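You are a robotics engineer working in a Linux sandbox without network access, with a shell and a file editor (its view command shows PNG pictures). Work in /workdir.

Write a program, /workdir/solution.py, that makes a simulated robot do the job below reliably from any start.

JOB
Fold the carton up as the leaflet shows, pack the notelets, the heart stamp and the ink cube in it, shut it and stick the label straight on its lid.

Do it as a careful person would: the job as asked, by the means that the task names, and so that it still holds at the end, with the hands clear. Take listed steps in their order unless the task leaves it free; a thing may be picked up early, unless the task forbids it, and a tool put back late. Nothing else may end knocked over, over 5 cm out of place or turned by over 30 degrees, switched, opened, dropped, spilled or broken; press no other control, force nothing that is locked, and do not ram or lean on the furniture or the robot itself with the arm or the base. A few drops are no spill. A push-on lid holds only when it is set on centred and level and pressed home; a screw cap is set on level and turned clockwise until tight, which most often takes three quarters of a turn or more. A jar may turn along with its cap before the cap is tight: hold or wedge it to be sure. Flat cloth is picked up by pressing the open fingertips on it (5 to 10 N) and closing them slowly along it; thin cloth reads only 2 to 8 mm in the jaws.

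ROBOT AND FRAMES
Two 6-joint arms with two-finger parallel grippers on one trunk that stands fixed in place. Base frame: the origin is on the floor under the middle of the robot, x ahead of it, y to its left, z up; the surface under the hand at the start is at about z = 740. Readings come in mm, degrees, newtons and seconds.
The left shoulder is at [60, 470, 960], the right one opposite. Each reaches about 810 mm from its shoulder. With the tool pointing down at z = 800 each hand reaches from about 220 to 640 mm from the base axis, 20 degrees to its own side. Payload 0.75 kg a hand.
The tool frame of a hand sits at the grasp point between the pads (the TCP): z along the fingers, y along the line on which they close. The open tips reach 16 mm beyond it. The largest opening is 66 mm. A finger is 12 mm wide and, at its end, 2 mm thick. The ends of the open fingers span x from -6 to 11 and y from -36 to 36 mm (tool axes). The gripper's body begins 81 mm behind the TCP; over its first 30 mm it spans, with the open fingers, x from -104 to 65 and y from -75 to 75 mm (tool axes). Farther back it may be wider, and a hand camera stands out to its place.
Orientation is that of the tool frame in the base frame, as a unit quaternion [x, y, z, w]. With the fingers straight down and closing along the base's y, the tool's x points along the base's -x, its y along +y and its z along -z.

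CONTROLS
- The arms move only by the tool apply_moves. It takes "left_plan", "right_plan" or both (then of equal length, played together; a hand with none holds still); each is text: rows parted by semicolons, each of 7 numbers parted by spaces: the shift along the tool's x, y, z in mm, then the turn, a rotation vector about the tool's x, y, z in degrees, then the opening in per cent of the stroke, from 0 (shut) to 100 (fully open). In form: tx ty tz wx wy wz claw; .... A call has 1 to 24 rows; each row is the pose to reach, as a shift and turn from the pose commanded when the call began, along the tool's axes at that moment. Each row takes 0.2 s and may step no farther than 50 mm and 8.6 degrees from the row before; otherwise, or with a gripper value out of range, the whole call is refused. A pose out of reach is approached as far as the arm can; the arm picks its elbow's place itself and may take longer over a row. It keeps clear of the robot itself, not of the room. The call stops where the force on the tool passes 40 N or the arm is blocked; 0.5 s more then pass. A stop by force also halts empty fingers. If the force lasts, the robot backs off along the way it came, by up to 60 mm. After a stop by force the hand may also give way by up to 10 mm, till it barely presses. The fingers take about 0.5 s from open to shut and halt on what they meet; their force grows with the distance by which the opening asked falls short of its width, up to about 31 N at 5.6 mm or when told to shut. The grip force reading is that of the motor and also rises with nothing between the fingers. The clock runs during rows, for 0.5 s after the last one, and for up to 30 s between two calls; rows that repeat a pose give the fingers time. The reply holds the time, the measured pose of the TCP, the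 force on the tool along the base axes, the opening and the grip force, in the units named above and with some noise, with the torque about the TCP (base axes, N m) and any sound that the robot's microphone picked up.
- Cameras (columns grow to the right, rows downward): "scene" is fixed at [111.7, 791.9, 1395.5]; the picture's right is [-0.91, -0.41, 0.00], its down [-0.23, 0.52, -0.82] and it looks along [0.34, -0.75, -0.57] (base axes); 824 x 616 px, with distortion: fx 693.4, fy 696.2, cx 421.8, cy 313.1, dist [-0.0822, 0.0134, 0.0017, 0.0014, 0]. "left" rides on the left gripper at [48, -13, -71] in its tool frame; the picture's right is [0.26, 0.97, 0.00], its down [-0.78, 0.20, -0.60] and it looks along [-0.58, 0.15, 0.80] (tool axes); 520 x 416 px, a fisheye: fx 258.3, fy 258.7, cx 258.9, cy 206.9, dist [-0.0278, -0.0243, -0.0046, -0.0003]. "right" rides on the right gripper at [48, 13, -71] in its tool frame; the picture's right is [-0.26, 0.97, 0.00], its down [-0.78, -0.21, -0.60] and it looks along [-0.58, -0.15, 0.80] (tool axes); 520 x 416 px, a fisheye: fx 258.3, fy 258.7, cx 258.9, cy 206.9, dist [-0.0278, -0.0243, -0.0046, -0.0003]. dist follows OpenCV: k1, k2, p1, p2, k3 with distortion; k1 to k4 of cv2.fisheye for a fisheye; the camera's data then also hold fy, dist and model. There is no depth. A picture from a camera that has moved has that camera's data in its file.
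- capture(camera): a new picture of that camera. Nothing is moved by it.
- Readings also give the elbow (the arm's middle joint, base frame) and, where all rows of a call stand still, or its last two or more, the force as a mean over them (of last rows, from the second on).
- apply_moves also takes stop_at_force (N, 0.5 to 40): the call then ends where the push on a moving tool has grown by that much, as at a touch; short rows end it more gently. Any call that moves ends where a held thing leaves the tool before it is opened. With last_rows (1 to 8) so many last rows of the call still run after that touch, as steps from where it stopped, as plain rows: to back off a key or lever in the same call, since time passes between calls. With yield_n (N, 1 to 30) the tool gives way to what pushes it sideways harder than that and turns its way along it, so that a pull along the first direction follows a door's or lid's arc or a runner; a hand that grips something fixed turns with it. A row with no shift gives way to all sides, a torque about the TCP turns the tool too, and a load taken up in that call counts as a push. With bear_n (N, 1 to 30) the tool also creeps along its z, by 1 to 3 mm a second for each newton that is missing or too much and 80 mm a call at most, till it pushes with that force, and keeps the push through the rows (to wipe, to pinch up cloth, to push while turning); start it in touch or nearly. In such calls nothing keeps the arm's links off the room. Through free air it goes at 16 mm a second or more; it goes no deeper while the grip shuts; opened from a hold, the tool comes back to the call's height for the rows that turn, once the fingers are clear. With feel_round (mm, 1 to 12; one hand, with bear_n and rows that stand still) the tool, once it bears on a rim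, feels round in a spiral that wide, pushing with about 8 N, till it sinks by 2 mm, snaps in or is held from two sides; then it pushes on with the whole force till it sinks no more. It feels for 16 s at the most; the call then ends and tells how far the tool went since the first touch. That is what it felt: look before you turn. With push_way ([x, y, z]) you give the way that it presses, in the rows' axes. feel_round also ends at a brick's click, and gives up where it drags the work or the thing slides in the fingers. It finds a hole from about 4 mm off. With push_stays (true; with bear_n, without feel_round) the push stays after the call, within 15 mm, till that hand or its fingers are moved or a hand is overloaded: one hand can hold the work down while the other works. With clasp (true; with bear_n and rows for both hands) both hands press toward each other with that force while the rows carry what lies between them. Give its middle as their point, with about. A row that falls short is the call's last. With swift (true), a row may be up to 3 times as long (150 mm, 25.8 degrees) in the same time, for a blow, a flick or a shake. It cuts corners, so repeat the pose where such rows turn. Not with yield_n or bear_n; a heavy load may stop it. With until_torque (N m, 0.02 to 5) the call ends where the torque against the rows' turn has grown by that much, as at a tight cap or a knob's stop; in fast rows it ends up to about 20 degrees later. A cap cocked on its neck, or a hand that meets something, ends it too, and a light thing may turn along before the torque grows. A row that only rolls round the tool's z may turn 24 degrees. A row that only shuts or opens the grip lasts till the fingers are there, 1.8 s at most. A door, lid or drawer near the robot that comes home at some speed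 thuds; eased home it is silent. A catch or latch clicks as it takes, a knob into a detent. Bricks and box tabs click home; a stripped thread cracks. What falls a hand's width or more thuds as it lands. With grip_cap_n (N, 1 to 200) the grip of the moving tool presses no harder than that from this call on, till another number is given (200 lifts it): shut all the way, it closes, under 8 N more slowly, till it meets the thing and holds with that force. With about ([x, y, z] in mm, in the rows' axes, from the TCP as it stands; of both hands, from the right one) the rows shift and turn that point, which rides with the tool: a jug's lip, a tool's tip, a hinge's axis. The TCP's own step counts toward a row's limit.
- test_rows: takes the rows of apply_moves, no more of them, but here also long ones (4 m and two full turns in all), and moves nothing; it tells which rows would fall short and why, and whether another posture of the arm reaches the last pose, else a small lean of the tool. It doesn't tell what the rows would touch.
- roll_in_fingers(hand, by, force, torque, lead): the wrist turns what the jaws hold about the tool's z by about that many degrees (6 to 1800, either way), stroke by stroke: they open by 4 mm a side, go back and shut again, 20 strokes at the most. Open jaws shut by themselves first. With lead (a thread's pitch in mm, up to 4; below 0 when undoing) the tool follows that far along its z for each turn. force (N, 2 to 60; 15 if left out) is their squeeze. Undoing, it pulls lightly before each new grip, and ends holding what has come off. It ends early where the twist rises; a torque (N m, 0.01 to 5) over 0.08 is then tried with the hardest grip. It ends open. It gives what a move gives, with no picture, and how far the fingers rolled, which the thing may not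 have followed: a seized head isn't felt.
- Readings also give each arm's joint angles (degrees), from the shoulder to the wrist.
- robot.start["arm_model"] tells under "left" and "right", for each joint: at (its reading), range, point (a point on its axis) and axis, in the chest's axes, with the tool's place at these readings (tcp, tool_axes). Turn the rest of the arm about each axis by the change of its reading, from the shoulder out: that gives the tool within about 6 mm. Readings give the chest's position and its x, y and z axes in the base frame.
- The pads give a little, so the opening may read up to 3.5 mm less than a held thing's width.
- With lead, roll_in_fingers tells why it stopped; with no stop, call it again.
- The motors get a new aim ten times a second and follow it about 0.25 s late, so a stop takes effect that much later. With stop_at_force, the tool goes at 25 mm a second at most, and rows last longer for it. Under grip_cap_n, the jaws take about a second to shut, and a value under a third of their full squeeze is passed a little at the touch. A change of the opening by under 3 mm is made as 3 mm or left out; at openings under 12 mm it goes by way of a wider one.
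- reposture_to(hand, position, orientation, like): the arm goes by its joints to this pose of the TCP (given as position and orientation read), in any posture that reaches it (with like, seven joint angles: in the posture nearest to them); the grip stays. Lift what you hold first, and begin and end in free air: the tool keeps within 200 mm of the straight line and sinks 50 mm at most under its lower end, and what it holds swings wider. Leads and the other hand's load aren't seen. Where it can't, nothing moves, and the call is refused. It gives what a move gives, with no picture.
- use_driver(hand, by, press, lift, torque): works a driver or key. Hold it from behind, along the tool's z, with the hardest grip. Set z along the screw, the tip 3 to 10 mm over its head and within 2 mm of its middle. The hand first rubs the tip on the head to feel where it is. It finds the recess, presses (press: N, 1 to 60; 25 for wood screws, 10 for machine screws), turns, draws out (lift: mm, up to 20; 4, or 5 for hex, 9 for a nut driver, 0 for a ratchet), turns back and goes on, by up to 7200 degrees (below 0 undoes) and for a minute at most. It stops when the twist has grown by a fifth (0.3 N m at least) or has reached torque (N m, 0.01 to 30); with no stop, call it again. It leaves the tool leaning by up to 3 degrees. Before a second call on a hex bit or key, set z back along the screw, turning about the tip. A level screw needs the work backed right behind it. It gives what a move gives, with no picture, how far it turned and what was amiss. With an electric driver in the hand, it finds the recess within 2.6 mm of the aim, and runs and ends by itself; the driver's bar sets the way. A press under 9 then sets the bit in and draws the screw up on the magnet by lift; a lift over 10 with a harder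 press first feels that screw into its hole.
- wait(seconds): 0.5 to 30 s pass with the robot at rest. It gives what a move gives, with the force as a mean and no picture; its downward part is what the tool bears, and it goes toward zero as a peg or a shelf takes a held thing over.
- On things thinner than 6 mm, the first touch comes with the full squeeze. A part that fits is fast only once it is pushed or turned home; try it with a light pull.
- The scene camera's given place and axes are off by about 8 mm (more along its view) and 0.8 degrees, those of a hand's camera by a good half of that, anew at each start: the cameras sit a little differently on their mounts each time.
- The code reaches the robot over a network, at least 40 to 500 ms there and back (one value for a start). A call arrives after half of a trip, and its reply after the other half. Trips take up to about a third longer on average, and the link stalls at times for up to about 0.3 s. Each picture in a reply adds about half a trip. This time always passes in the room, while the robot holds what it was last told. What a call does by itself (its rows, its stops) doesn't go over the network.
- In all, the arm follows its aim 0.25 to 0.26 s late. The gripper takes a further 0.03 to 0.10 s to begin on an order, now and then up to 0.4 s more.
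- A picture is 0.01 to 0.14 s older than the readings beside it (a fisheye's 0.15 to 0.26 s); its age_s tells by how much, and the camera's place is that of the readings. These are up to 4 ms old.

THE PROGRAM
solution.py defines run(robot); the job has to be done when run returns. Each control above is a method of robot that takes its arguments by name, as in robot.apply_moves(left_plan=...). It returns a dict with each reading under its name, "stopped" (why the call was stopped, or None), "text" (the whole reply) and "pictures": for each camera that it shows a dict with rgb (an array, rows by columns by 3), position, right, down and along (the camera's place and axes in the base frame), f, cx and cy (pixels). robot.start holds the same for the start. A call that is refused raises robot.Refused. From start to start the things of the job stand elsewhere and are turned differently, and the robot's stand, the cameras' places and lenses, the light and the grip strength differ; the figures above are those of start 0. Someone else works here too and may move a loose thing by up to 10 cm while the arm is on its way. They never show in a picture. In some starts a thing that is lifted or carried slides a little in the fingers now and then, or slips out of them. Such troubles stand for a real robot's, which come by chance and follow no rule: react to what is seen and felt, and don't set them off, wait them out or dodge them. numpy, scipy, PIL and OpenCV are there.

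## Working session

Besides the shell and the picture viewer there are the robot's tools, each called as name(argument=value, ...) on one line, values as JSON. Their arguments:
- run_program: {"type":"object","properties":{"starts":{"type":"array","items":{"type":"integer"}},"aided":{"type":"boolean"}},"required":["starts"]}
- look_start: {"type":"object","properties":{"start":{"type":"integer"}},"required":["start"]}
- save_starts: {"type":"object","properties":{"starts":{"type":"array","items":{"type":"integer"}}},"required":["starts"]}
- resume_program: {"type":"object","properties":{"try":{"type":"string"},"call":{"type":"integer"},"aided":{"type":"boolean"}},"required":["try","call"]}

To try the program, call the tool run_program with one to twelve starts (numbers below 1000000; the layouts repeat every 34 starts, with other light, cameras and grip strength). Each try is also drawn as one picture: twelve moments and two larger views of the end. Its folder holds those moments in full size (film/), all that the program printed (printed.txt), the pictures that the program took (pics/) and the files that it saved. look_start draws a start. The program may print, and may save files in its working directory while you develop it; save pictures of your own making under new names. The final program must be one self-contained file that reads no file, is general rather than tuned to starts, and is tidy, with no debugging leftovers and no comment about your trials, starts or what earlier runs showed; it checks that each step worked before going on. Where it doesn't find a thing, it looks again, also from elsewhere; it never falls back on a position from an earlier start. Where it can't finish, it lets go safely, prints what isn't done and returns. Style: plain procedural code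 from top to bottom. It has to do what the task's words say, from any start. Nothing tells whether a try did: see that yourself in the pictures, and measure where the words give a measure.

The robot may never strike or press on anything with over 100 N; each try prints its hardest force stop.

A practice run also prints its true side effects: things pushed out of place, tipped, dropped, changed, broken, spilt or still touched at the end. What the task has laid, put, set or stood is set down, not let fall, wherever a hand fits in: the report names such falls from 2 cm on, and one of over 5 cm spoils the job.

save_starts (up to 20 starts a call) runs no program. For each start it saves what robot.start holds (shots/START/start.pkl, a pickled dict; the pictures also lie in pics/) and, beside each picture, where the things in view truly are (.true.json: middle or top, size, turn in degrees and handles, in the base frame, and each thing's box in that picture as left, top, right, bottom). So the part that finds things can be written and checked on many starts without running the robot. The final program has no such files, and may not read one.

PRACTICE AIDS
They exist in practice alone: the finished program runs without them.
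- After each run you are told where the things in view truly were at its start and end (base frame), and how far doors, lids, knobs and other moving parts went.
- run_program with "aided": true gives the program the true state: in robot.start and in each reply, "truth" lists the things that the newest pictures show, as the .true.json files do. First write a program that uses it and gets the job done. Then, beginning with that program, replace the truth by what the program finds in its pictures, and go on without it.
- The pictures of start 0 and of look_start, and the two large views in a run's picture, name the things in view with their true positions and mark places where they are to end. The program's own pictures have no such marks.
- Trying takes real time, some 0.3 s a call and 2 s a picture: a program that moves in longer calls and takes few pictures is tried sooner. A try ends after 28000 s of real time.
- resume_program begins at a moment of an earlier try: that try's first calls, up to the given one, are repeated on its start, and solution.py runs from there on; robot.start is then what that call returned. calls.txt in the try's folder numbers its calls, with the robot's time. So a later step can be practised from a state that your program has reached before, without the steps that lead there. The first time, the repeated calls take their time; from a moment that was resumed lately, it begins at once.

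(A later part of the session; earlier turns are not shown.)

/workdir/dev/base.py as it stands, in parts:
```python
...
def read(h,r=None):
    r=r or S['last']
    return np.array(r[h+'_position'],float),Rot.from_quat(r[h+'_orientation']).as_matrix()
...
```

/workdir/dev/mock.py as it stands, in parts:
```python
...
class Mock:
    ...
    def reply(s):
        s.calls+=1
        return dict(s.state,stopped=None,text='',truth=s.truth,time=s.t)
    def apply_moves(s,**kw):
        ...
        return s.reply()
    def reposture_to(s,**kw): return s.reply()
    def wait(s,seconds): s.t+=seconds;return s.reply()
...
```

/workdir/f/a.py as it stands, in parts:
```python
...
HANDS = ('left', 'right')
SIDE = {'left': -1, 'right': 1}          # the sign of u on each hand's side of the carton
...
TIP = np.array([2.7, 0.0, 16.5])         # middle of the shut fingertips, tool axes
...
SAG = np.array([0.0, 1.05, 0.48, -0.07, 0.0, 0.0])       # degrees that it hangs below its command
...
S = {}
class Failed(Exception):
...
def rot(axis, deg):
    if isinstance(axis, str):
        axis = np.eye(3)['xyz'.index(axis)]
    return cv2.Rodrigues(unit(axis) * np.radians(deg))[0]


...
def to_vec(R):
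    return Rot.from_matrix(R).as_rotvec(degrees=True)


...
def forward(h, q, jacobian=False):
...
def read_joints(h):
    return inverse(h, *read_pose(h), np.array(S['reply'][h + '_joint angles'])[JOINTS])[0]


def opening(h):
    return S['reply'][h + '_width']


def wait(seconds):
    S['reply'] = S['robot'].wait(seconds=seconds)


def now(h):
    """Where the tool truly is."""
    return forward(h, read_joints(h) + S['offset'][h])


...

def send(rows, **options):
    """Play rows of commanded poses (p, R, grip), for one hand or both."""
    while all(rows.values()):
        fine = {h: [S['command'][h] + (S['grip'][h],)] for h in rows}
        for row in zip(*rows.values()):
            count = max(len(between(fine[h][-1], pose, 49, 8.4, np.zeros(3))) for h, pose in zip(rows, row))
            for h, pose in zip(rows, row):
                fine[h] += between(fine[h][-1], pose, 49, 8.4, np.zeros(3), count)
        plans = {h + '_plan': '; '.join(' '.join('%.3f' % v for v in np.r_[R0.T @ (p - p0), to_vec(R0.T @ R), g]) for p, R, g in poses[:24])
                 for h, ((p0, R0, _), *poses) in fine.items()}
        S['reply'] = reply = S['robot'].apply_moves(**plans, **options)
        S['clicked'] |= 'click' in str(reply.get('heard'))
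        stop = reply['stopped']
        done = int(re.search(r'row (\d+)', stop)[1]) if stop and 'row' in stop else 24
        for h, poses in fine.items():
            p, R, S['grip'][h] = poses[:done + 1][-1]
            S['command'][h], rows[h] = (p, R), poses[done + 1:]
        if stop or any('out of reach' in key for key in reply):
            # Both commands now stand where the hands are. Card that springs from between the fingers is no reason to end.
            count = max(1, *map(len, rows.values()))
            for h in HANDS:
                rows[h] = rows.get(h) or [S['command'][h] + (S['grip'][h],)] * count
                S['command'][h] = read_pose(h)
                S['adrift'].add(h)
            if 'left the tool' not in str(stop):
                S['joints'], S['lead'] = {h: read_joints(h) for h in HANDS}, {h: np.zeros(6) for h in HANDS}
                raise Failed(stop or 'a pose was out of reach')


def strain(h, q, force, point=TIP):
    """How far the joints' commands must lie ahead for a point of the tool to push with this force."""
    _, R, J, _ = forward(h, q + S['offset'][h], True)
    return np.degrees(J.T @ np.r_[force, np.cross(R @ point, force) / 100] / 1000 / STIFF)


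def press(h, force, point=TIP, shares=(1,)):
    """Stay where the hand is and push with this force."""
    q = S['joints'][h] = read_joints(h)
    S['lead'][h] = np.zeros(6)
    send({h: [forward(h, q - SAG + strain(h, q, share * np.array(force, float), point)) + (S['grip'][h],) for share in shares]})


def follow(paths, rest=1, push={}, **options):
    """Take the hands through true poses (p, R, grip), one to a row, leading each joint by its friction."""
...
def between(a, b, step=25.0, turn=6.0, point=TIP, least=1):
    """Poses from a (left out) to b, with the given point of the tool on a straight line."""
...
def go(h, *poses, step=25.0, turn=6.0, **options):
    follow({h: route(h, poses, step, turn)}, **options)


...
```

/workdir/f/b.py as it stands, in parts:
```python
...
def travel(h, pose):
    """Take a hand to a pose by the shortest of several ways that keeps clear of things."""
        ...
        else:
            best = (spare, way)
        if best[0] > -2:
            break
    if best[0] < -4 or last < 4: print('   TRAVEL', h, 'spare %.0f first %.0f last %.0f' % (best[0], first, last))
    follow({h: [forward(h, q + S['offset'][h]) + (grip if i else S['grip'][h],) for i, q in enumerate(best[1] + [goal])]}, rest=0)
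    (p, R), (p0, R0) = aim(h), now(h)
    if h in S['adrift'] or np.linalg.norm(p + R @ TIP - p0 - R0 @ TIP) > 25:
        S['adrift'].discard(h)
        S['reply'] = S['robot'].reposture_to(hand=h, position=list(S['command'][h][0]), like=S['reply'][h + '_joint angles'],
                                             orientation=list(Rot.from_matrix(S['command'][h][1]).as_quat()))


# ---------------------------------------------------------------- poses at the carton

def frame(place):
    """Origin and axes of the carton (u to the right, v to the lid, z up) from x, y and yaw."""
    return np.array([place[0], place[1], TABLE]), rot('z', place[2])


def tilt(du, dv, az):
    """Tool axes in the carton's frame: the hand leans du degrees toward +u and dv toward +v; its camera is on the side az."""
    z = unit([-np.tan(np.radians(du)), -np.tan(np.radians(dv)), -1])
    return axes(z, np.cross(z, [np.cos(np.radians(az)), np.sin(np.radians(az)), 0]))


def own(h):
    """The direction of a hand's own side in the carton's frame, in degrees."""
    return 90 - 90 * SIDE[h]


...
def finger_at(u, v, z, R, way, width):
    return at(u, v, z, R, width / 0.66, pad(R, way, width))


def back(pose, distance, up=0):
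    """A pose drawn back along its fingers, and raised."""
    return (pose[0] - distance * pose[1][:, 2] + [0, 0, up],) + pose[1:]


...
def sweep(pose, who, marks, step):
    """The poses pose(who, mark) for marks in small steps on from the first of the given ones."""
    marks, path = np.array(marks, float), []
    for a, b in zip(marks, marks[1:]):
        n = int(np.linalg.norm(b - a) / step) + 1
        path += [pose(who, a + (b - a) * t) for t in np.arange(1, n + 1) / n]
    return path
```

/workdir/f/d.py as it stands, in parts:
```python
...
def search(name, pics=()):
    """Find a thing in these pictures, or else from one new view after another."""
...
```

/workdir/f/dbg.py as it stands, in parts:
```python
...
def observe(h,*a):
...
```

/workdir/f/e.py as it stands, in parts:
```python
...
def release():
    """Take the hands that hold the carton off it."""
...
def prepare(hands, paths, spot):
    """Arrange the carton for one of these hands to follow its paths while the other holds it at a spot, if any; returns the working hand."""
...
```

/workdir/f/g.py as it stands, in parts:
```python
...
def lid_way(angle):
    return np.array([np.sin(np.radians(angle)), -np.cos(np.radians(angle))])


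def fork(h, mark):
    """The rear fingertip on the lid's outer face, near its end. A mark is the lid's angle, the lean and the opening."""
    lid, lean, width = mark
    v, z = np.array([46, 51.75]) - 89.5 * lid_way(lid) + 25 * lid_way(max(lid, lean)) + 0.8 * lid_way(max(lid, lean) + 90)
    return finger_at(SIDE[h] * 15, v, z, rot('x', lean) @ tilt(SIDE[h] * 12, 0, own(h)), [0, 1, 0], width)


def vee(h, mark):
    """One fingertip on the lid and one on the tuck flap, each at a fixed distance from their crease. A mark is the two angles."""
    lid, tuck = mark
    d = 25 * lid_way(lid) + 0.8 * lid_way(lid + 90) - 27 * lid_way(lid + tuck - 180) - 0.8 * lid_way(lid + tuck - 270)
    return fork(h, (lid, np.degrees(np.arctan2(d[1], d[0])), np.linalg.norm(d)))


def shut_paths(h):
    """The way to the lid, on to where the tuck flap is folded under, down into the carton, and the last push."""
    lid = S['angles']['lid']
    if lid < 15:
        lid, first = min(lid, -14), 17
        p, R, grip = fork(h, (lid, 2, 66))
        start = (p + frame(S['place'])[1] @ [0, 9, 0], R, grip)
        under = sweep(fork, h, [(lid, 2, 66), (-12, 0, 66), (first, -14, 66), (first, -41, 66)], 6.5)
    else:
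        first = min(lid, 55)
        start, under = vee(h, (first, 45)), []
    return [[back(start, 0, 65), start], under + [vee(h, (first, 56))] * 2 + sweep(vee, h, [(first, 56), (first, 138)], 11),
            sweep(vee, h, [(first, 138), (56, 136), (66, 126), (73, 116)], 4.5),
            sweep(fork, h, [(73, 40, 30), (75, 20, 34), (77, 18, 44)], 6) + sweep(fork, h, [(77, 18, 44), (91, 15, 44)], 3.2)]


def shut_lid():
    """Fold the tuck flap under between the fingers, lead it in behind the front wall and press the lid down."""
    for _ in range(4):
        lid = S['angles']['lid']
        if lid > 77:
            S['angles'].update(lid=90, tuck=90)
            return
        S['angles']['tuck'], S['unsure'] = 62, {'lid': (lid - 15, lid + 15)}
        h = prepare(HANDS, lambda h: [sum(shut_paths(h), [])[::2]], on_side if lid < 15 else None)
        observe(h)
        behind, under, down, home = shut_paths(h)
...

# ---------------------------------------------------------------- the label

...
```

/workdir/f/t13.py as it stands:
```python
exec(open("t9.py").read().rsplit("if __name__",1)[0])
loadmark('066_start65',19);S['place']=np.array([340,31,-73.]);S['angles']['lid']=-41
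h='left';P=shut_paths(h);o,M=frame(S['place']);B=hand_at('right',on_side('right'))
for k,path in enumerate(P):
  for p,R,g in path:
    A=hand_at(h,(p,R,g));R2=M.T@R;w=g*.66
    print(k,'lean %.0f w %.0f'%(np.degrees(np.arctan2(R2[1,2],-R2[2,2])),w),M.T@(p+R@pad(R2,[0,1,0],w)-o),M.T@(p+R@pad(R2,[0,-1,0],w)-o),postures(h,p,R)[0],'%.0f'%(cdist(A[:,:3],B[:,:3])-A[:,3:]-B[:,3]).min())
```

```bash
cat > /workdir/f/lg <<'E'
#!/bin/bash
# lg RUN FROM TO : compact log
awk -v a=$2 -v b=$3 '{n=$1; gsub(/[^0-9]/,"",n)} $1 ~ /^[0-9]+$/ {cur=$1+0} cur>=a && cur<=b' /workdir/runs/$1/log.txt | sed "s/[][']//g" | sed -E 's/ (rt|ri|ro|rfe|rbe|lfe|lbe|lt|lo|fr|ba|lw|rw)=(8[3-9]|9[0-5])//g; s/  +/ /g' | grep -v "look, look\|NOTE [0-9]* stopped in" | cut -c1-220
E
chmod +x /workdir/f/lg; /workdir/f/lg 069_start65 745 900
```

```text
 745 drag, release, press l-75.2 -9.9 29.3 e-0.4 1.1 0. w5.7 g20 f-0. 1. -2. li=96 li=-41
 746 drag, drag, release l-110.4 -29.2 70.6 e-0.2 -0.7 0.4 w36.9 g0 f 3. -8. -4. li=95 li=-41
 747 release, visit, travel li=95
 749 l q0.84 366 42 -72 e-1. 0.2 -0.4 li -41/nan
 750 prepare, touch, travel r 70.2 -19.8 109. e-2.7 0.7 4.2 w39.9 g0 f-5. -9. 1. li=-41 tu=63
 752 l q0.80 365 42 -72 e-1.8 -0.1 -0.3 li -41/-41
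 753 prepare, touch, go r72. -9.2 44.3 e-1. 0.8 4.3 w39.9 g0 f-4. -7. 2. li=-41 li=95
 754 prepare, touch, go r70.7 -7.1 37.2 e-2.3 2.9 5.2 w39.9 g0 f-1. -2. 2. li=-41 li=95
 755 prepare, touch, go r71.4 -7.3 35.4 e-1.6 2.7 3.4 w5.7 g21 f-4. -4. 3. li=-41 li=95
 756 prepare, touch, press r71.7 -7.4 35.4 e 0.3 -0.1 -0. w5.7 g20 f1. 3. 5. li=-41 li=95
 758 l q0.82 365 46 -73 e-1.9 -0. -0.4 li -41/-41
 759 shut_lid, travel r75.3 -8.4 35.3 e 0.4 -0.6 -0. w5.7 g20 f1. 3. 5. tu=63 li=-41
 760 shut_lid, go l-14.2 81.3 93.3 e 0.8 -0.9 -0.1 w65.7 g0 f2. 0. 3. r75.3 -8.3 35.3 e 0.4 -0.6 -0. w5.7 g20 f1. 2. 5. li=-41 tu=63
 761 shut_lid l-14.6 15. 126.5 e 0.4 -2.8 13.1 w23.9 g1 f-3. 2. 0. r76.3 -7.8 35.1 e 1.4 -0.1 -0.2 w5.7 g20 f-1. -0. 3. tu=99 li=19
 NOTE 761 stopped stopped in row 24 (left hand): the held thing left the tool; the commanded pose is now the measured one
 762 shut_lid l-12. 20.5 127.8 e 3. 2.7 14.4 w20.5 g2 f 3. -4. 4. r77.6 -6.7 35.1 e 2.7 1.1 -0.2 w5.7 g20 f 1. -0. -1. tu=109 li=16
 763 shut_lid, release, press l-11.5 21.4 127.9 e 3.5 3.6 14.4 w20.5 g2 f 5. -4. 2. r78.7 -6.4 35.5 e1.2 0.2 0.4 w5.7 g20 f-1. -3. -7. tu=109 li=16
 764 shut_lid, release l-10.6 20.7 128.5 e 4.4 2.9 15.1 w20.5 g2 f 3. -4. 1. r110.9 -22.3 87.2 e-2.8 3.1 10.9 w36.9 g0 f 6. 9. -4. tu=100 li=19
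 765 release, visit, travel l-11. 19.8 128.5 e 4. 2. 15.1 w20.5 g1 f 3. -2. 1. tu=100 li=19 li=95
 766 release, visit, travel l-11.1 19.7 128.5 e 3.9 1.9 15.1 w20.5 g1 f 3. -2. 1. tu=100 li=19 li=95
 767 shut_lid l-11.6 -24.6 69. e3.4 1.2 7.7 w30.0 g0 f-1. 3. 3. tu=79 li=70 li=95
 768 shut_lid l-11.6 -37.6 51.8 e3.4 2.1 6.1 w44.5 g1 f-2. 4. 3. tu=61 li=85 li=95
 769 shut_lid, wait l-11.5 -37.6 51.5 e3.5 2.2 5.7 w44.5 g0 f-2. 3. 4. tu=60 li=85 li=95
 770 shut_lid, press l -7.8 -36.8 54.6 e3.7 0.8 3.2 w44.5 g0 f 0. -1. -4. tu=60 li=82 li=95
 771 shut_lid l -3.6 -35.3 124.9 e 4.2 1.5 10.3 w44.5 g0 f 0. -0. -5. tu=60 li=51 li=95
 772 observe, visit, travel li=95
 773 observe, visit, travel li=95
 775 l q0.58 380 47 -69 e-1. -0.3 -0.4 li 53/nan
 777 l q0.75 379 47 -70 e-1.6 0. -1. li 53/nan lo 97/90
 778 shut_lid, travel r185.4 -24.5 149.7 e-0.7 -1.3 -0.5 w65.7 g0 f-1. -1. 0. tu=60 li=51 li=95
 779 shut_lid, go l-14.3 -29.2 98.2 e 0.7 -0.9 0.6 w49.0 g0 f 1. -1. 4. r185.3 -24.6 149.5 e-0.7 -1.4 -0.7 w65.7 g0 f-1. -1. 1. tu=60 li=52 li=95
 780 shut_lid l-16.3 -13.8 85.1 e-1.3 -1. -0.5 w20.5 g0 f0. 1. 4. r185.3 -24.6 149.3 e-0.7 -1.4 -0.9 w65.7 g0 f-1. -2. 1. tu=69 li=64 li=95
 781 shut_lid l-17. -25.4 60.3 e-2. 0.4 -1. w29.6 g0 f-2. 7. 4. r185.4 -24.6 149.2 e-0.6 -1.4 -1. w65.7 g0 f-1. -1. 1. tu=64 li=77 li=95
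 782 shut_lid l-17.2 -41.7 38.7 e-2.2 -2. -7.1 w43.7 g0 f-1. 0. 3. r185.4 -24.7 149. e-0.6 -1.5 -1.2 w65.7 g0 f-1. -1. 1. tu=65 li=84 li=95
 783 shut_lid, wait l-17.2 -41.6 38.5 e-2.2 -1.9 -7.3 w43.7 g0 f-2. -0. 2. r185.4 -24.7 148.7 e-0.6 -1.5 -1.5 w65.7 g0 f-0. -1. 0. tu=65 li=84 li=95
 784 shut_lid, press l-16.8 -41.9 38.5 e 0.4 -0.3 0. w43.7 g0 f-1. -0. -1. r185.4 -24.7 148.7 e-0.6 -1.5 -1.5 w65.7 g0 f-1. -2. 1. tu=65 li=84 li=95
 785 shut_lid l-15.8 -42.1 97.4 e 1. -0.3 -1.1 w43.7 g0 f 1. -1. -5. r185.3 -24.8 148.7 e-0.7 -1.6 -1.5 w65.7 g0 f-1. -1. -0. tu=64 li=52 li=95
 786 observe, visit, travel r185.1 -24.8 148.6 e-0.9 -1.6 -1.6 w65.7 g0 f-0. -1. 1. li=95
 789 observe, visit, travel l-147.6 -29.7 133.1 e2.3 0.2 3. w65.7 g0 f-3. 4. 1. r185.1 -24.8 148.4 e-0.9 -1.6 -1.8 w65.7 g0 f-0. -0. 0. tu=64 li=95
 792 observe, visit, travel r185.1 -25. 148.2 e-0.9 -1.8 -2. w65.7 g0 f-1. -1. -0. tu=64 li=52
 794 l q0.67 402 48 -77 e-8.9 -2.1 0.3 fr 82/90 li 48/52 tu 89/64
 795 observe, visit, travel r182.6 -24.6 147.9 e-0.5 -1.9 -2.3 w65.7 g0 f-1. -1. -0. li=95
 797 l q0.76 410 51 -78 e-0.3 0.9 -0.8 li 53/nan lo 98/90
 798 shut_lid, travel r183.9 -31.2 147.8 e-0.5 -1.9 -2.4 w65.7 g0 f-1. -1. 0. tu=64 li=52 li=95
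 799 shut_lid, go l-15.6 -29.6 97.9 e-0.6 -1.1 0.7 w48.6 g0 f-0. -1. 3. r183.9 -31.3 147.8 e-0.5 -2. -2.4 w65.7 g0 f-0. -1. 1. tu=64 li=52 li=95
 800 shut_lid l-15. -15.2 85. e 0. -2.3 -0.3 w19.8 g0 f-1. -0. 3. r183.9 -31.3 147.7 e-0.5 -2. -2.5 w65.7 g0 f-1. -2. 1. tu=68 li=64 li=95
 801 shut_lid l-16.4 -25.7 61.8 e-1.4 0.1 0.5 w29.3 g0 f-0. 1. 3. r183.9 -31.3 147.6 e-0.5 -2. -2.6 w65.7 g0 f-1. -0. -0. tu=64 li=76 li=95
 802 shut_lid l-18.8 -42.8 39.9 e-3.8 -3.1 -5.8 w44.1 g0 f-3. 3. 4. r183.9 -31.3 147.6 e-0.5 -2. -2.6 w65.7 g0 f-1. -0. 0. tu=65 li=85 li=95
 803 shut_lid, wait l-18.5 -42.7 39.7 e-3.5 -2.9 -6. w44.1 g0 f-4. 3. 2. r183.9 -31.3 147.5 e-0.5 -2. -2.7 w65.7 g0 f 1. -1. 0. tu=65 li=85 li=95
 804 shut_lid, press l-18.1 -42.8 40.2 e 0.5 -0.1 0.5 w44.1 g0 f 2. -3. -1. r183.9 -31.3 147.5 e-0.5 -2. -2.7 w65.7 g0 f-1. 0. 0. tu=65 li=84 li=95
 805 shut_lid l-18. -42.3 100. e 0. 0.5 -0.1 w44.1 g0 f 0. 0. -5. r183.9 -31.3 147.4 e-0.5 -2. -2.8 w65.7 g0 f-0. -0. 0. tu=64 li=53 li=95
 806 observe, visit, travel r183.9 -31.3 147.4 e-0.5 -2. -2.8 w65.7 g0 f-1. -1. 0. tu=64
 809 observe, visit, travel l-148.6 -28.7 132.3 e1.3 1.2 2.1 w66.1 g0 f-2. 2. 2. r183.6 -31.1 147.4 e-0.8 -1.8 -2.8 w65.7 g0 f-0. -1. 0. li=95 tu=64
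 812 observe, visit, travel r183.6 -31.2 147.4 e-0.8 -1.9 -2.8 w65.7 g0 f-0. -0. 1. tu=64 li=53
 814 l q0.69 441 47 -85 e-0.9 -0.8 -0.5 fr 78/90 li 63/53 tu 88/64 rfe 82/89 ro 82/90
 815 observe, visit, travel r179.3 -37.3 147.3 e-0.6 -2. -2.9 w65.7 g0 f-1. 0. 1. li=95
 817 l q0.73 443 48 -85 e 0.9 0.2 -0.6 li 52/nan lo 97/90 rfe 82/89 ro 82/90
 818 shut_lid, travel r180.2 -39.2 147.3 e-0.6 -2.1 -2.9 w65.7 g0 f0. 1. 1. tu=64 li=53 li=95
 819 shut_lid, go l-14.8 -30.4 97.4 e 0.2 -2.3 -0.3 w49.0 g0 f 0. -0. 2. r180.2 -39.2 147.2 e-0.6 -2.1 -3. w65.7 g0 f 0. -0. 1. tu=64 li=53 li=95
 820 shut_lid l-15.1 -14.3 84.5 e-0.1 -1.6 -1.2 w20.1 g0 f 2. -3. 1. r180.2 -39.2 147.2 e-0.6 -2.1 -3. w65.7 g0 f-0. 0. 0. tu=68 li=64 li=95
 821 shut_lid l-15.5 -26.3 61.2 e-0.5 -0.5 -0.1 w29.3 g0 f 0. -0. 2. r180.2 -39.2 147.2 e-0.6 -2. -3. w65.7 g0 f-0. -1. 0. tu=64 li=77 li=95
 822 shut_lid l-19.5 -43.6 37.1 e-4.5 -3.8 -8.7 w44.5 g0 f-5. 5. 2. r180.2 -39.2 147.2 e-0.6 -2. -3. w65.7 g0 f-1. 0. 1. tu=66 li=81 li=95
 823 shut_lid, wait l-19.3 -43.3 37.1 e-4.3 -3.5 -8.7 w44.5 g0 f-5. 6. 2. r180.2 -39.2 147.1 e-0.6 -2. -3.1 w65.7 g0 f-1. 0. 1. tu=66 li=81 li=95
 824 shut_lid, press l-19.1 -43.4 37.1 e 0.2 -0.1 0. w44.5 g0 f 1. -1. -1. r180.2 -39.2 147.1 e-0.6 -2. -3.1 w65.7 g0 f-1. -1. 0. tu=66 li=81 li=95
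 825 shut_lid l-19. -42.1 96. e 0. 1.3 -1.1 w44.5 g0 f 2. -2. -5. r180.2 -39.2 147.1 e-0.6 -2. -3.1 w65.7 g0 f0. 0. 0. tu=65 li=53 li=95
 826 observe, visit, travel l-192.7 2.1 147.6 e-2.7 2. -2.5 w66.1 g0 f 8. -4. -2. r180.1 -39.2 147.1 e-0.7 -2. -3.1 w65.7 g0 f0. 0. 0. tu=65
 828 l q0.66 475 42 -96 e-0.6 0.2 -0.6 li 53/nan tu 90/65 lo 97/90 rfe 82/89 ro 82/89
Trouble: the lid does not stay shut
 829 back_off, press l-193.5 -66. 148.1 e-1. 0.6 0.2 w66.1 g0 f-5. 3. -2. r181.4 -38.1 147.1 e-0.2 -2.1 -3.1 w65.7 g0 f-1. 0. 1. tu=65
 830 back_off l-193.5 -65.4 148.3 e-0. 0.6 0.2 w66.1 g0 f 3. -1. 0. r181.4 -38.1 147.1 e-0.2 -2.1 -3.1 w65.7 g0 f1. 0. 0. tu=65
 831 back_off, go r181.4 -38.1 147.1 e-0.2 -2.1 -3.1 w65.7 g0 f 0. 0. -1. tu=65 li=53
 832 back_off, press r182.2 -38.9 147. e 0.7 -0.9 -0.1 w65.7 g0 f-0. -1. -1. tu=65 li=53
 833 back_off r183. -39.5 146.9 e 0.8 -0.6 -0.1 w65.7 g0 f 5. 4. -1. tu=65 li=53
 834 back_off, go tu=65 li=53
 835 observe, visit, travel li=95 tu=65 li=53
 837 l q0.35 477 41 -95 e 2. -1.2 -0. li 53/53 tu 90/65 lo 97/90 rfe 82/89
 drag 477. 41. -95. -> 476. 40. -80. l:wall cost 0
 838 touch, visit, travel li=95
 TRAVEL left spare 0 first 129 last 3
 839 drag, touch, travel l-35.1 -47.8 107.1 e 3.3 -1.8 0.9 w33.1 g0 f-7. 5. 1. tu=65 li=53 li=95
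 841 r q0.83 476 42 -95 e 0.7 0.3 -0.4 li 54/53 lo 97/90 rfe 81/89
 842 drag, touch, go l-23.2 -46.6 53.4 e 8.8 -0.6 13.4 w32.7 g0 f-4. 1. 16. tu=51 li=87
 843 drag, touch, go l-17.8 -47. 53.3 e14.2 -1. 21.3 w32.3 g0 f-6. 4. 22. tu=49 li=87
 844 drag, touch, go l-31.1 -49. 29.6 e 0.9 -3. -2.4 w0.0 g26 f-1. 2. 2. r193.6 0.8 150. e 2.6 -0.4 -0.2 w65.7 g0 f-2. 1. 2. tu=67 li=78 lt=76
 845 drag, touch, press l-32.3 -50.6 28.4 e-1.1 -1.6 -1.2 w0.0 g26 f-4. 3. -2. r193.7 0.8 149.8 e 2.7 -0.4 -0.4 w65.7 g0 f-2. -2. 2. tu=69 li=75 lt=76
 846 arrange, drag, drag l-16.3 -61. 24.3 e-0.3 -3.7 -4.2 w0.0 g26 f 5. -6. -4. r193.5 1. 149.5 e 2.5 -0.3 -0.7 w65.7 g0 f-1. -0. 2. tu=73 li=66 lt=76
 847 drag, release, press l-32.5 -53.2 24.3 e1.1 1. 0. w0.0 g26 f 2. -3. -3. r185.1 -49.2 149.4 e 2.3 -0.9 -0.8 w65.7 g0 f-1. -0. 2. tu=76 li=65 lt=76
 848 drag, drag, release l-80.4 -51.8 66.4 e-1.4 1. -1.4 w36.1 g0 f 8. -6. -3. r185.2 -49.3 149.1 e 2.4 -1. -1.1 w65.7 g0 f-1. -1. 2. tu=64 lt=76 li=54
 849 release, visit, travel r185.4 -49.5 148.8 e 2.6 -1.3 -1.4 w65.7 g0 f-2. -1. 1. lt=76 tu=64
 851 l q0.74 515 35 -109 e-0.3 0.3 -0.6 li 56/54 lt 86/76 rfe 81/89
 drag 515. 35. -109. -> 476. 40. -80. l:wall cost 6
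 852 touch, visit, travel lt=76 tu=64 li=54
 853 drag, touch, travel l-38.9 -45.9 106.9 e-0.5 0. 0.6 w33.1 g0 f-11. 7. -0. tu=64 li=54 lt=76
 855 r q0.75 516 35 -109 e 0.6 0.1 -0.3 li 56/54 lo 97/90 lt 86/76 rfe 80/89
 856 drag, touch, go l-34.5 -41.8 53.7 e-2.5 4.2 13.7 w31.9 g0 f-1. 3. 18. tu=42 li=87 lt=75
 857 drag, touch, go l-33.2 -39.6 53.3 e-1.2 6.4 21.3 w32.7 g0 f-5. 4. 20. tu=34 li=88 lt=75
 858 drag, touch, go l-33.6 -35.1 52.7 e-1.6 10.9 20.7 w0.0 g26 f 0. 2. 19. tu=33 li=88 lt=75
 859 drag, touch, press l-33.2 -34.6 53.5 e0.3 0.4 0.8 w0.0 g26 f2. 1. 2. tu=38 li=87 lt=75
 860 arrange, drag, drag l -3.7 -89.7 48.3 e 0.5 -4.1 -5.3 w0.0 g26 f 9. -8. -3. tu=60 li=58 lt=75
 861 drag, release, press l-33.8 -37.5 48.5 e1. 1. 0.2 w0.0 g26 f 0. 0. -3. tu=60 li=58 lt=75
 862 drag, drag, release l-80.9 -40.5 89.7 e 0.4 -1.2 -1.9 w36.1 g0 f 8. -8. -4. tu=60 lt=75 li=58
 863 release, visit, travel tu=60 li=58 lt=75
 865 l q0.69 532 24 -110 e 0.8 -0.2 0.8 li 59/58 lt 86/75 rfe 80/89
 drag 532. 24. -110. -> 476. 40. -80. l:side cost 8
 866 drag, touch, travel l-71.2 -21.2 105.4 e 1.7 -0.6 0.7 w39.9 g0 f-8. 6. 2. lt=75 tu=60 li=58
 869 observe, visit, travel l-71.1 -20.2 105.9 e1.9 0.4 1.1 w39.9 g0 f-6. 5. 1. r150.7 -29.6 132.9 e0.7 0.3 2.7 w65.7 g0 f-9. -8. -1. lt=75 tu=60 li=58
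 871 r q0.58 531 28 -110 e0.2 4. 0.6 li 53/58 lt 86/75 ro 97/90
 872 drag, touch, go l-69.1 -4.8 55.4 e 3.9 5.2 15.4 w39.5 g0 f-11. 7. 14. r154.1 -28.4 133.1 e0.4 0.4 2.9 w65.7 g0 f-8. -6. -1. lt=74 li=87 tu=46
 873 drag, touch, go l-68. -0.6 54.9 e 5. 9.4 22.9 w39.5 g0 f-4. 2. 20. r153.9 -28.3 133.1 e0.3 0.4 2.9 w65.7 g0 f-7. -6. -0. lt=74 li=88 tu=33
 874 drag, touch, go l-63.7 -0.1 54.8 e 9.3 9.9 22.8 w0.0 g22 f-2. -0. 17. r153.7 -28.5 133.5 e-0. 0.3 3.3 w65.7 g0 f-6. -5. 0. li=88 tu=38
Trouble: the side wall is not between the fingers
end call 874 t 1530
```

```bash
cd /workdir/f; python3 - <<'E'
a=open('a.py').read()
old=a[a.index("def send(rows"):a.index("def strain(")]
new='''def restate(h):
    """Give a hand its commanded pose anew: after a stop the robot counts from where the hand is."""
    p, R = S['command'][h]
    S['reply'] = S['robot'].reposture_to(hand=h, position=list(p), orientation=list(Rot.from_matrix(R).as_quat()),
                                         like=S['reply'][h + '_joint angles'])
    S['adrift'].discard(h)
    if S['reply']['stopped']:
        S['adrift'].update(HANDS)


def send(rows, **options):
    """Play rows of commanded poses (p, R, grip), for one hand or both."""
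    while all(rows.values()):
        fine = {h: [S['command'][h] + (S['grip'][h],)] for h in rows}
        for row in zip(*rows.values()):
            count = max(len(between(fine[h][-1], pose, 49, 8.4, np.zeros(3))) for h, pose in zip(rows, row))
            for h, pose in zip(rows, row):
                fine[h] += between(fine[h][-1], pose, 49, 8.4, np.zeros(3), count)
        plans = {h + '_plan': '; '.join(' '.join('%.3f' % v for v in np.r_[R0.T @ (p - p0), to_vec(R0.T @ R), g]) for p, R, g in poses[:24])
                 for h, ((p0, R0, _), *poses) in fine.items()}
        S['reply'] = reply = S['robot'].apply_moves(**plans, **options)
        S['clicked'] |= 'click' in str(reply.get('heard'))
        stop = reply['stopped']
        done = int(re.search(r'row (\\d+)', stop)[1]) if stop and 'row' in stop else 24
        for h, poses in fine.items():
            p, R, S['grip'][h] = poses[:done + 1][-1]
            S['command'][h], rows[h] = (p, R), poses[done + 1:]
        if stop and 'left the tool' in stop:
            # Card that springs from between the fingers is no reason to end.
            S['adrift'].update(HANDS)
            for h in HANDS * 3:
                if h in S['adrift']:
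                    restate(h)
        elif stop or any('out of reach' in key for key in reply):
            for h in HANDS:
                S['joints'][h], S['lead'][h] = read_joints(h), np.zeros(6)
                S['command'][h] = forward(h, S['joints'][h] - SAG)
            S['adrift'].update(HANDS)
            raise Failed(stop or 'a pose was out of reach')


'''
a=a.replace(old,new)
open('a.py','w').write(a)
b=open('b.py').read()
old=b[b.index("        S['adrift'].discard(h)"):b.index("# ---------------------------------------------------------------- poses at the carton")]
b=b.replace(old,"        restate(h)\n\n\n")
open('b.py','w').write(b)
g=open('g.py').read()
old=g[g.index("def fork(h, mark):"):g.index("# ---------------------------------------------------------------- the label")]
new='''def fork(h, mark):
    """The rear fingertip on the lid's outer face, near its end. A mark is the lid's angle, the lean and the opening."""
    lid, lean, width = mark
    v, z = np.array([46, 51.75]) - 89.5 * lid_way(lid) + 27 * lid_way(max(lid, lean)) + 0.8 * lid_way(max(lid, lean) + 90)
    return finger_at(SIDE[h] * 15, v, z, rot('x', lean) @ tilt(SIDE[h] * 12, 0, own(h)), [0, 1, 0], width)


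def vee(h, mark):
    """One fingertip on the lid and one on the tuck flap, each at a fixed distance from their crease. A mark is the two angles."""
    lid, tuck = mark
    d = 27 * lid_way(lid) + 0.8 * lid_way(lid + 90) - 26 * lid_way(lid + tuck - 180) - 0.8 * lid_way(lid + tuck - 270)
    return fork(h, (lid, np.degrees(np.arctan2(d[1], d[0])), np.linalg.norm(d)))


def shut_paths(h):
    """The way to the lid, on to the tuck flap, the fold that takes it under, the way down into the carton, and the last push."""
    lid = min(S['angles']['lid'], -14)
    p, R, grip = fork(h, (lid, 2, 66))
    start = (p + frame(S['place'])[1] @ [0, 9, 0], R, grip)
    return [[back(start, 0, 65), start],
            sweep(fork, h, [(lid, 2, 66), (-12, 0, 66), (17, -14, 66), (17, -41, 66)], 6.5) + [vee(h, (17, 56))] * 2 + [vee(h, (17, 70))],
            sweep(vee, h, [(17, 70), (17, 148)], 10), sweep(vee, h, [(17, 148), (58, 148), (74, 138)], 4.5),
            sweep(fork, h, [(74, 50, 21), (75, 20, 34), (77, 18, 44)], 6) + sweep(fork, h, [(77, 18, 44), (91, 15, 44)], 3.2)]


def shut_lid():
    """Fold the tuck flap under between the fingers, lead it in behind the front wall and press the lid down."""
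    if S['angles']['lid'] < 15:
        S['unsure'] = {'lid': (-55, 15)}
        h = prepare(HANDS, lambda h: [sum(shut_paths(h), [])[::2]], on_side)
        observe(h)
        behind, upright, under, down, home = shut_paths(h)
        S['unsure'] = {'lid': (-55, 92)}
        travel(h, behind[0])
        go(h, behind[1], step=18, rest=0)
        follow({h: upright}, rest=0)
        follow({h: under}, push={h: ([0, 0, -7], TIP)}, rest=2)
        S['angles'].update(lid=17, tuck=148)
        follow({h: under[-1:]}, push={h: ([0, 0, -3], TIP)})
        release()
        follow({h: down}, push={h: ([0, 0, -3], TIP)}, rest=0)
        follow({h: home}, push={h: ([0, 0, -6], TIP)}, rest=2)
        wait(3)
        S['angles'].update(lid=90, tuck=90)
        press(h, [0, 0, 2])
        follow({h: [back(now(h), 0, z) + (S['grip'][h],) for z in (5, 12, 30, 60)]}, rest=0)
        observe(h)
    if S['angles']['lid'] < 77:
        raise Failed('the lid does not stay shut')
    S['angles'].update(lid=90, tuck=90)


'''
g=g.replace(old,new)
open('g.py','w').write(g)
E
sed -i 's/def reposture_to(s,\*\*kw): return s.reply()/def reposture_to(s,**kw): return s.reply()/' ../dev/mock.py; python3 t13.py | sed -n '17,$p'; ./b "HIGH=140;TROUBLES[1]=1;RESUME=('066_start65',19)"
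```

```text
1 lean -41 w 66 [-15.   28.5 111.8] [-15.  -21.3 155.1] [ 39.7  42.6  68.1  42.7  85.6 -39.1] 19
1 lean -46 w 48 [-15.   28.5 111.8] [-15.   -4.8 145.7] [ 37.8  46.3  64.4  45.7  89.6 -39.7] 29
1 lean -46 w 48 [-15.   28.5 111.8] [-15.   -4.8 145.7] [ 37.8  46.3  64.4  45.7  89.6 -39.7] 29
1 lean -39 w 44 [-15.   28.5 111.8] [-15.   -6.1 139.5] [ 39.6  42.9  68.   41.   84.2 -39.6] 27
2 lean -34 w 42 [-15.   28.5 111.8] [-15.   -6.1 135.1] [ 40.9  40.7  70.4  37.6  80.4 -39.1] 27
2 lean -29 w 39 [-15.   28.5 111.8] [-15.   -5.3 130.7] [ 42.3  38.7  72.7  34.2  76.6 -38.3] 28
2 lean -25 w 36 [-15.   28.5 111.8] [-15.   -3.8 126.6] [ 43.7  36.8  74.9  30.6  72.9 -37.1] 29
2 lean -20 w 32 [-15.   28.5 111.8] [-15.   -1.7 122.7] [ 45.2  35.2  77.   26.8  69.3 -35.5] 31
2 lean -15 w 28 [-15.   28.5 111.8] [-15.    1.1 119.3] [ 46.8  33.7  79.   22.7  65.8 -33.6] 33
2 lean -11 w 24 [-15.   28.5 111.8] [-15.    4.4 116.4] [ 48.3  32.4  80.8  18.5  62.5 -31.2] 31
2 lean -6 w 20 [-15.   28.5 111.8] [-15.    8.2 114.1] [ 49.9  31.3  82.5  14.   59.6 -28.5] 28
2 lean -2 w 16 [-15.   28.5 111.8] [-15.   12.3 112.4] [ 51.3  30.4  83.9   9.5  57.  -25.5] 26
3 lean 2 w 16 [-15.   24.2 110.3] [-15.    8.1 109.9] [ 53.6  29.4  86.1   4.5  54.2 -21.3] 22
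3 lean 6 w 16 [-15.   20.1 108.6] [-15.   4. 107.] [ 55.8  28.7  88.   -1.1  51.7 -16.4] 20
3 lean 10 w 16 [-15.   16.1 106.6] [-15.    0.2 103.9] [ 58.1  28.2  89.7  -7.1  49.7 -11. ] 17
3 lean 14 w 16 [-15.   12.3 104.4] [-15.   -3.4 100.5] [ 60.4  28.1  91.3 -13.5  48.3  -5.2] 12
3 lean 18 w 16 [-15.    8.6 101.8] [-15.   -6.8  96.8] [ 62.6  28.2  92.6 -20.1  47.4   1.1] 4
3 lean 22 w 16 [-15.    5.1  99. ] [-15.   -9.9  92.9] [ 64.8  28.7  93.8 -26.9  47.1   7.5] -8
3 lean 26 w 16 [-15.    1.8  96. ] [-15.  -12.7  88.8] [ 67.   29.4  94.7 -33.6  47.5  13.9] -17
3 lean 30 w 16 [-15.   -1.2  92.7] [-15.  -15.2  84.5] [ 69.1  30.5  95.4 -40.   48.4  20. ] -22
3 lean 34 w 16 [-15.   -4.   89.2] [-15.  -17.4  80.1] [ 71.   31.7  95.9 -46.   49.9  25.8] -23
3 lean 39 w 16 [-15.   -6.6  85.5] [-15.  -19.2  75.5] [ 72.9  33.3  96.2 -51.5  51.8  31.1] -19
3 lean 41 w 17 [-15.   -8.4  82.6] [-15.  -21.3  71.4] [ 74.   34.4  96.3 -54.5  53.1  34.1] -14
3 lean 43 w 18 [-15.  -10.   79.5] [-15.  -23.1  67.2] [ 75.1  35.7  96.3 -57.3  54.5  36.9] -8
3 lean 46 w 19 [-15.  -11.5  76.3] [-15.  -24.6  62.9] [ 76.1  37.   96.2 -59.9  56.   39.5] -1
3 lean 48 w 20 [-15.  -12.8  73.1] [-15.  -25.9  58.4] [ 77.   38.4  96.  -62.3  57.5  41.9] 7
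3 lean 50 w 21 [-15.  -13.9  69.7] [-15.  -26.9  53.9] [ 77.8  39.9  95.7 -64.5  59.2  44.1] 8
4 lean 45 w 23 [-15.  -13.9  69.6] [-15.  -30.3  53.2] [ 76.3  37.9  96.1 -59.6  55.3  40.3] 4
4 lean 40 w 25 [-15.  -14.   69.4] [-15.  -33.4  53.1] [ 74.8  36.2  96.3 -54.4  52.   36. ] -5
4 lean 35 w 28 [-15.  -14.   69.2] [-15.  -36.5  53.4] [ 73.1  34.7  96.4 -48.5  49.1  30.9] -14
4 lean 30 w 30 [-15.  -14.1  69. ] [-15.  -39.8  54.2] [ 71.3  33.4  96.2 -41.9  46.7  25.2] -21
4 lean 25 w 32 [-15.  -14.1  68.9] [-15.  -43.   55.4] [ 69.4  32.4  95.9 -34.5  44.8  18.7] -25
4 lean 20 w 34 [-15.  -14.2  68.7] [-15.  -46.1  57.1] [ 67.4  31.6  95.5 -26.6  43.7  11.6] -26
4 lean 19 w 39 [-15.  -14.4  67.6] [-15.  -51.3  54.9] [ 67.3  31.7  95.5 -25.2  43.4  10.7] -26
4 lean 18 w 44 [-15.  -14.7  66.6] [-15.  -56.6  53. ] [ 67.2  31.7  95.4 -23.7  43.1   9.7] -26
4 lean 17 w 44 [-15.  -15.4  63.6] [-15.  -57.4  50.4] [ 67.   32.   95.5 -23.   42.7   9.2] -26
4 lean 17 w 44 [-15.  -15.9  60.6] [-15.  -58.   47.9] [ 66.8  32.3  95.5 -22.2  42.3   8.6] -26
4 lean 16 w 44 [-15.  -16.2  57.6] [-15.  -58.5  45.3] [ 66.6  32.5  95.5 -21.4  41.9   8. ] -25
4 lean 16 w 44 [-15.  -16.4  54.5] [-15.  -58.8  42.7] [ 66.4  32.8  95.5 -20.5  41.4   7.3] -25
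4 lean 15 w 44 [-15.  -16.5  51.5] [-15.  -59.   40.1] [ 66.1  33.1  95.5 -19.7  41.    6.6] -24
```

resume_program(try="066_start65", call=735, aided=true)

```text
start 65: the program ran to its end; ended at 1370 s after 41 calls; force stops 0; side effects: none; picture: runs/070_start65/film.png
truly, at the start (base frame, mm): carton middle [363.0, 65.0, 741.0], turned -106.0 degrees; notelets middle [319.0, -191.0, 756.0], turned -67.0 degrees; carton inside top [367.0, 64.0, 742.0], turned -106.0 degrees; heart stamp middle [408.0, -171.0, 758.0], turned -78.0 degrees; ink cube middle [479.0, -131.0, 757.0], turned -65.0 degrees; label middle [402.0, 399.0, 815.0], turned -60.0 degrees; gift box parts board middle [400.0, -164.0, 744.0], turned -71.0 degrees; carton left outer wall middle [390.0, 163.0, 741.0], turned to -0.0 degrees (shut 90.0, open 0.0); carton left wall top middle [397.0, 189.0, 741.0], turned to -0.0 degrees (shut 90.0, open 0.0); carton left inner wall middle [405.0, 215.0, 741.0], turned to -0.0 degrees (shut 90.0, open 0.0); carton left front ear middle [321.0, 173.0, 741.0], turned to -0.0 degrees (shut 90.0, open 0.0); carton right inner wall middle [322.0, -84.0, 741.0], turned to -0.0 degrees (shut 90.0, open 0.0); carton left back ear middle [455.0, 136.0, 741.0], turned to 0.0 degrees (shut 90.0, open 0.0); carton right wall top middle [329.0, -58.0, 741.0], turned to -0.0 degrees (shut 90.0, open 0.0); carton front wall middle [295.0, 84.0, 741.0], turned to -0.0 degrees (shut 90.0, open 0.0); carton right back ear middle [405.0, -43.0, 741.0], turned to 0.0 degrees (shut 90.0, open 0.0)
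truly, at the end (base frame, mm): carton middle [361.0, 41.0, 741.0], turned -70.0 degrees; heart stamp middle [351.0, 10.0, 753.0], turned -71.0 degrees; label middle [402.0, 399.0, 815.0], turned -60.0 degrees; carton right lid wing middle [383.0, -24.0, 808.0], turned to 87.4 degrees (shut 90.0, open 0.0); carton left lid wing middle [337.0, 105.0, 808.0], turned to 87.4 degrees (shut 90.0, open 0.0); carton right wall top middle [386.0, -29.0, 791.0], turned to 87.6 degrees (shut 90.0, open 0.0); carton left wall top middle [336.0, 110.0, 791.0], turned to 84.0 degrees (shut 90.0, open 0.0); gift box parts board middle [400.0, -164.0, 743.0], turned -71.0 degrees; carton right outer wall middle [386.0, -31.0, 766.0], turned to 89.4 degrees (shut 90.0, open 0.0); carton left outer wall middle [335.0, 112.0, 766.0], turned to 89.5 degrees (shut 90.0, open 0.0); carton tuck flap middle [326.0, 28.0, 835.0], turned to 88.0 degrees (shut 90.0, open 0.0); carton lid middle [372.0, 45.0, 821.0], turned to 47.4 degrees (shut 90.0, open 0.0); carton back wall middle [404.0, 56.0, 766.0], turned to 90.7 degrees (shut 90.0, open 0.0); carton front wall middle [317.0, 25.0, 766.0], turned to 89.2 degrees (shut 90.0, open 0.0); label feeder middle [443.0, 423.0, 777.0], turned -60.0 degrees; gift box leaflet middle [697.0, 33.0, 873.0], turned -95.0 degrees
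truly, parts that move: carton left outer wall turns from 90 (shut) to 0 (open) degrees: -0 at the start, -0 to 90 on the way, 89.5 at the end; carton left wall top turns from 90 (shut) to 0 (open) degrees: -0 at the start, -0 to 85.2 on the way, 84 at the end; carton left inner wall turns from 90 (shut) to 0 (open) degrees: -0 at the start, -0 to 95.4 on the way, 95.1 at the end; carton left front ear turns from 90 (shut) to 0 (open) degrees: -0 at the start, -0 to 89.4 on the way, 89.4 at the end; carton right inner wall turns from 90 (shut) to 0 (open) degrees: -0 at the start, -0 to 92.2 on the way, 91.5 at the end; carton left back ear turns from 90 (shut) to 0 (open) degrees: 0 at the start, 0 to 89.4 on the way, 89.4 at the end; carton right wall top turns from 90 (shut) to 0 (open) degrees: -0 at the start, -0 to 88.5 on the way, 87.6 at the end; carton front wall turns from 90 (shut) to 0 (open) degrees: -0 at the start, -0 to 89.7 on the way, 89.2 at the end
#19 shut_lid call 735 t 0
   drag [340.  28. -72.] -> [368.  40. -72.] l:side cost 3
 [739] r q0.83 [341  28 -72] e[ 0.1 -0.2 -0.2] li -42/-41
 [749] l q0.83 [368  43 -72] e[-1.4  0.1 -0.4] li -41/nan
 [752] l q0.81 [368  43 -72] e[-1.9 -0.4 -0.5] li -41/-41
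 [758] l q0.84 [367  47 -72] e[-1.6 -0.1 -0.4] li -41/-41
   NOTE 762 stopped stopped in row 10 (left hand): the held thing left the tool; the commanded pose is now the measured one
   NOTE 762 stopped in row 10 (left hand) the held thing left the tool; the commanded pose is now the measured one
 [776] l q0.73 [360  42 -71] e[-1.   0.9 -0.5] li 48/nan
Trouble: the lid does not stay shut
end call 776 t 1370
```

```bash
/workdir/f/lg 070_start65 756 900 | grep -v "visit, travel"
```

```text
 756 prepare, touch, press r71.2 -7.5 35.5 e 0.1 -0.1 -0. w5.7 g21 f2. 5. 5. li=-41 li=95
 758 l q0.84 367 47 -72 e-1.6 -0.1 -0.4 li -41/-41
 759 shut_lid, travel r75.2 -8.1 35.5 e 0.1 -0.2 -0. w5.7 g20 f 0. -2. 3. tu=63 li=-41
 760 shut_lid, go l-14. 80.8 91.7 e 1. -1.6 0.5 w65.7 g0 f 0. -0. 3. r75.3 -8.2 35.5 e 0.2 -0.4 -0. w5.7 g20 f-1. -2. 2. li=-41 tu=63
 761 shut_lid l-16.7 11.6 123.3 e-1.7 0.4 -2.3 w44.8 g1 f10. -8. -3. r75.3 -8.3 35.5 e 0.2 -0.4 -0. w5.7 g20 f 0. -1. 4. tu=70 li=19
 762 shut_lid l-16.7 9.8 109.6 e -1.7 -10.6 -2.5 w17.5 g2 f-5. 5. 1. r75.5 -8.3 35.5 e 0.4 -0.4 -0. w5.7 g21 f 0. -0. 0. tu=141 li=29
 NOTE 762 stopped stopped in row 10 (left hand): the held thing left the tool; the commanded pose is now the measured one
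 763 shut_lid, restate l-16.6 10.6 109.7 e-1.6 -9.8 -2.4 w15.2 g2 f 3. -5. 3. r75.5 -8.3 35.5 e 0.4 -0.4 -0. w5.7 g21 f1. 0. 0. tu=146 li=28
 764 shut_lid, restate l-16.5 10.8 109.7 e-1.5 -9.6 -2.4 w15.2 g1 f 3. -5. 3. r75.6 -8.1 35.5 e 0.5 -0.2 -0. w5.7 g20 f3. 6. 5. tu=146 li=28
 765 shut_lid l-16.7 12.2 109.5 e-1.7 -8.2 -2.6 w15.2 g1 f-1. -2. -1. r75.6 -8.1 35.5 e 0.5 -0.2 -0. w5.7 g20 f3. 5. 4. tu=147 li=27
 766 shut_lid, release, press l-16.7 12.8 109.7 e-1.7 -7.6 -2.4 w15.2 g1 f-1. -2. -0. r75.4 -8.1 35.5 e-0.1 0. -0. w5.7 g20 f-0. -2. -0. tu=147 li=27
 767 shut_lid, release l-16.1 14.2 111.3 e-1.1 -6.2 -0.8 w15.2 g2 f 2. -3. -1. r112.5 -25.7 77. e1.6 1.4 0.7 w36.9 g0 f 5. 8. -4. tu=146 li=25
 769 shut_lid l-15.7 -20.9 58.6 e-0.7 -0.5 -3.2 w19.0 g2 f-2. 8. 4. tu=139 li=76 li=95
 770 shut_lid l-14.3 -30.1 54.9 e0.7 7.7 9.1 w43.7 g0 f-6. 10. 21. tu=100 li=79 li=95
 771 shut_lid, wait l-13.4 -30.1 54.7 e1.6 7.7 8.9 w43.7 g0 f-4. 9. 20. tu=100 li=80 li=95
 772 shut_lid, press l-13.3 -29.1 55. e0.1 0.9 0.3 w44.5 g0 f-1. 1. -0. li=80 tu=102 li=95
 773 shut_lid l-13.2 -28.8 115.9 e0.1 0.4 0.9 w44.5 g0 f 0. 0. -5. tu=88 li=47 li=95
 776 l q0.73 360 42 -71 e-1. 0.9 -0.5 li 48/nan
Trouble: the lid does not stay shut
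end call 776 t 1370
```

```bash
cd /workdir/f; python3 - <<'E'
g=open('g.py').read()
g=g.replace("""            sweep(vee, h, [(17, 70), (17, 148)], 10), sweep(vee, h, [(17, 148), (58, 148), (74, 138)], 4.5),
            sweep(fork, h, [(74, 50, 21), (75, 20, 34), (77, 18, 44)], 6) + sweep(fork, h, [(77, 18, 44), (91, 15, 44)], 3.2)]
""","""            sweep(vee, h, [(17, 70), (17, 148)], 10),
            sweep(vee, h, [(17, 148), (58, 148), (73, 138)], 4.5) + sweep(fork, h, [(73, 49, 21), (73, 25, 26), (74, 0, 42), (74, 0, 58)], 7),
            sweep(fork, h, [(74, 0, 58), (91, 0, 58)], 3.2)]
""")
g=g.replace("follow({h: under}, push={h: ([0, 0, -7], TIP)}, rest=2)","follow({h: under}, push={h: (frame(S['place'])[1] @ [0, 3, -6], TIP)}, rest=2)")
open('g.py','w').write(g)
E
./b "HIGH=140;TROUBLES[1]=2;RESUME=('066_start65',19)"
```

```text
(no output)
```

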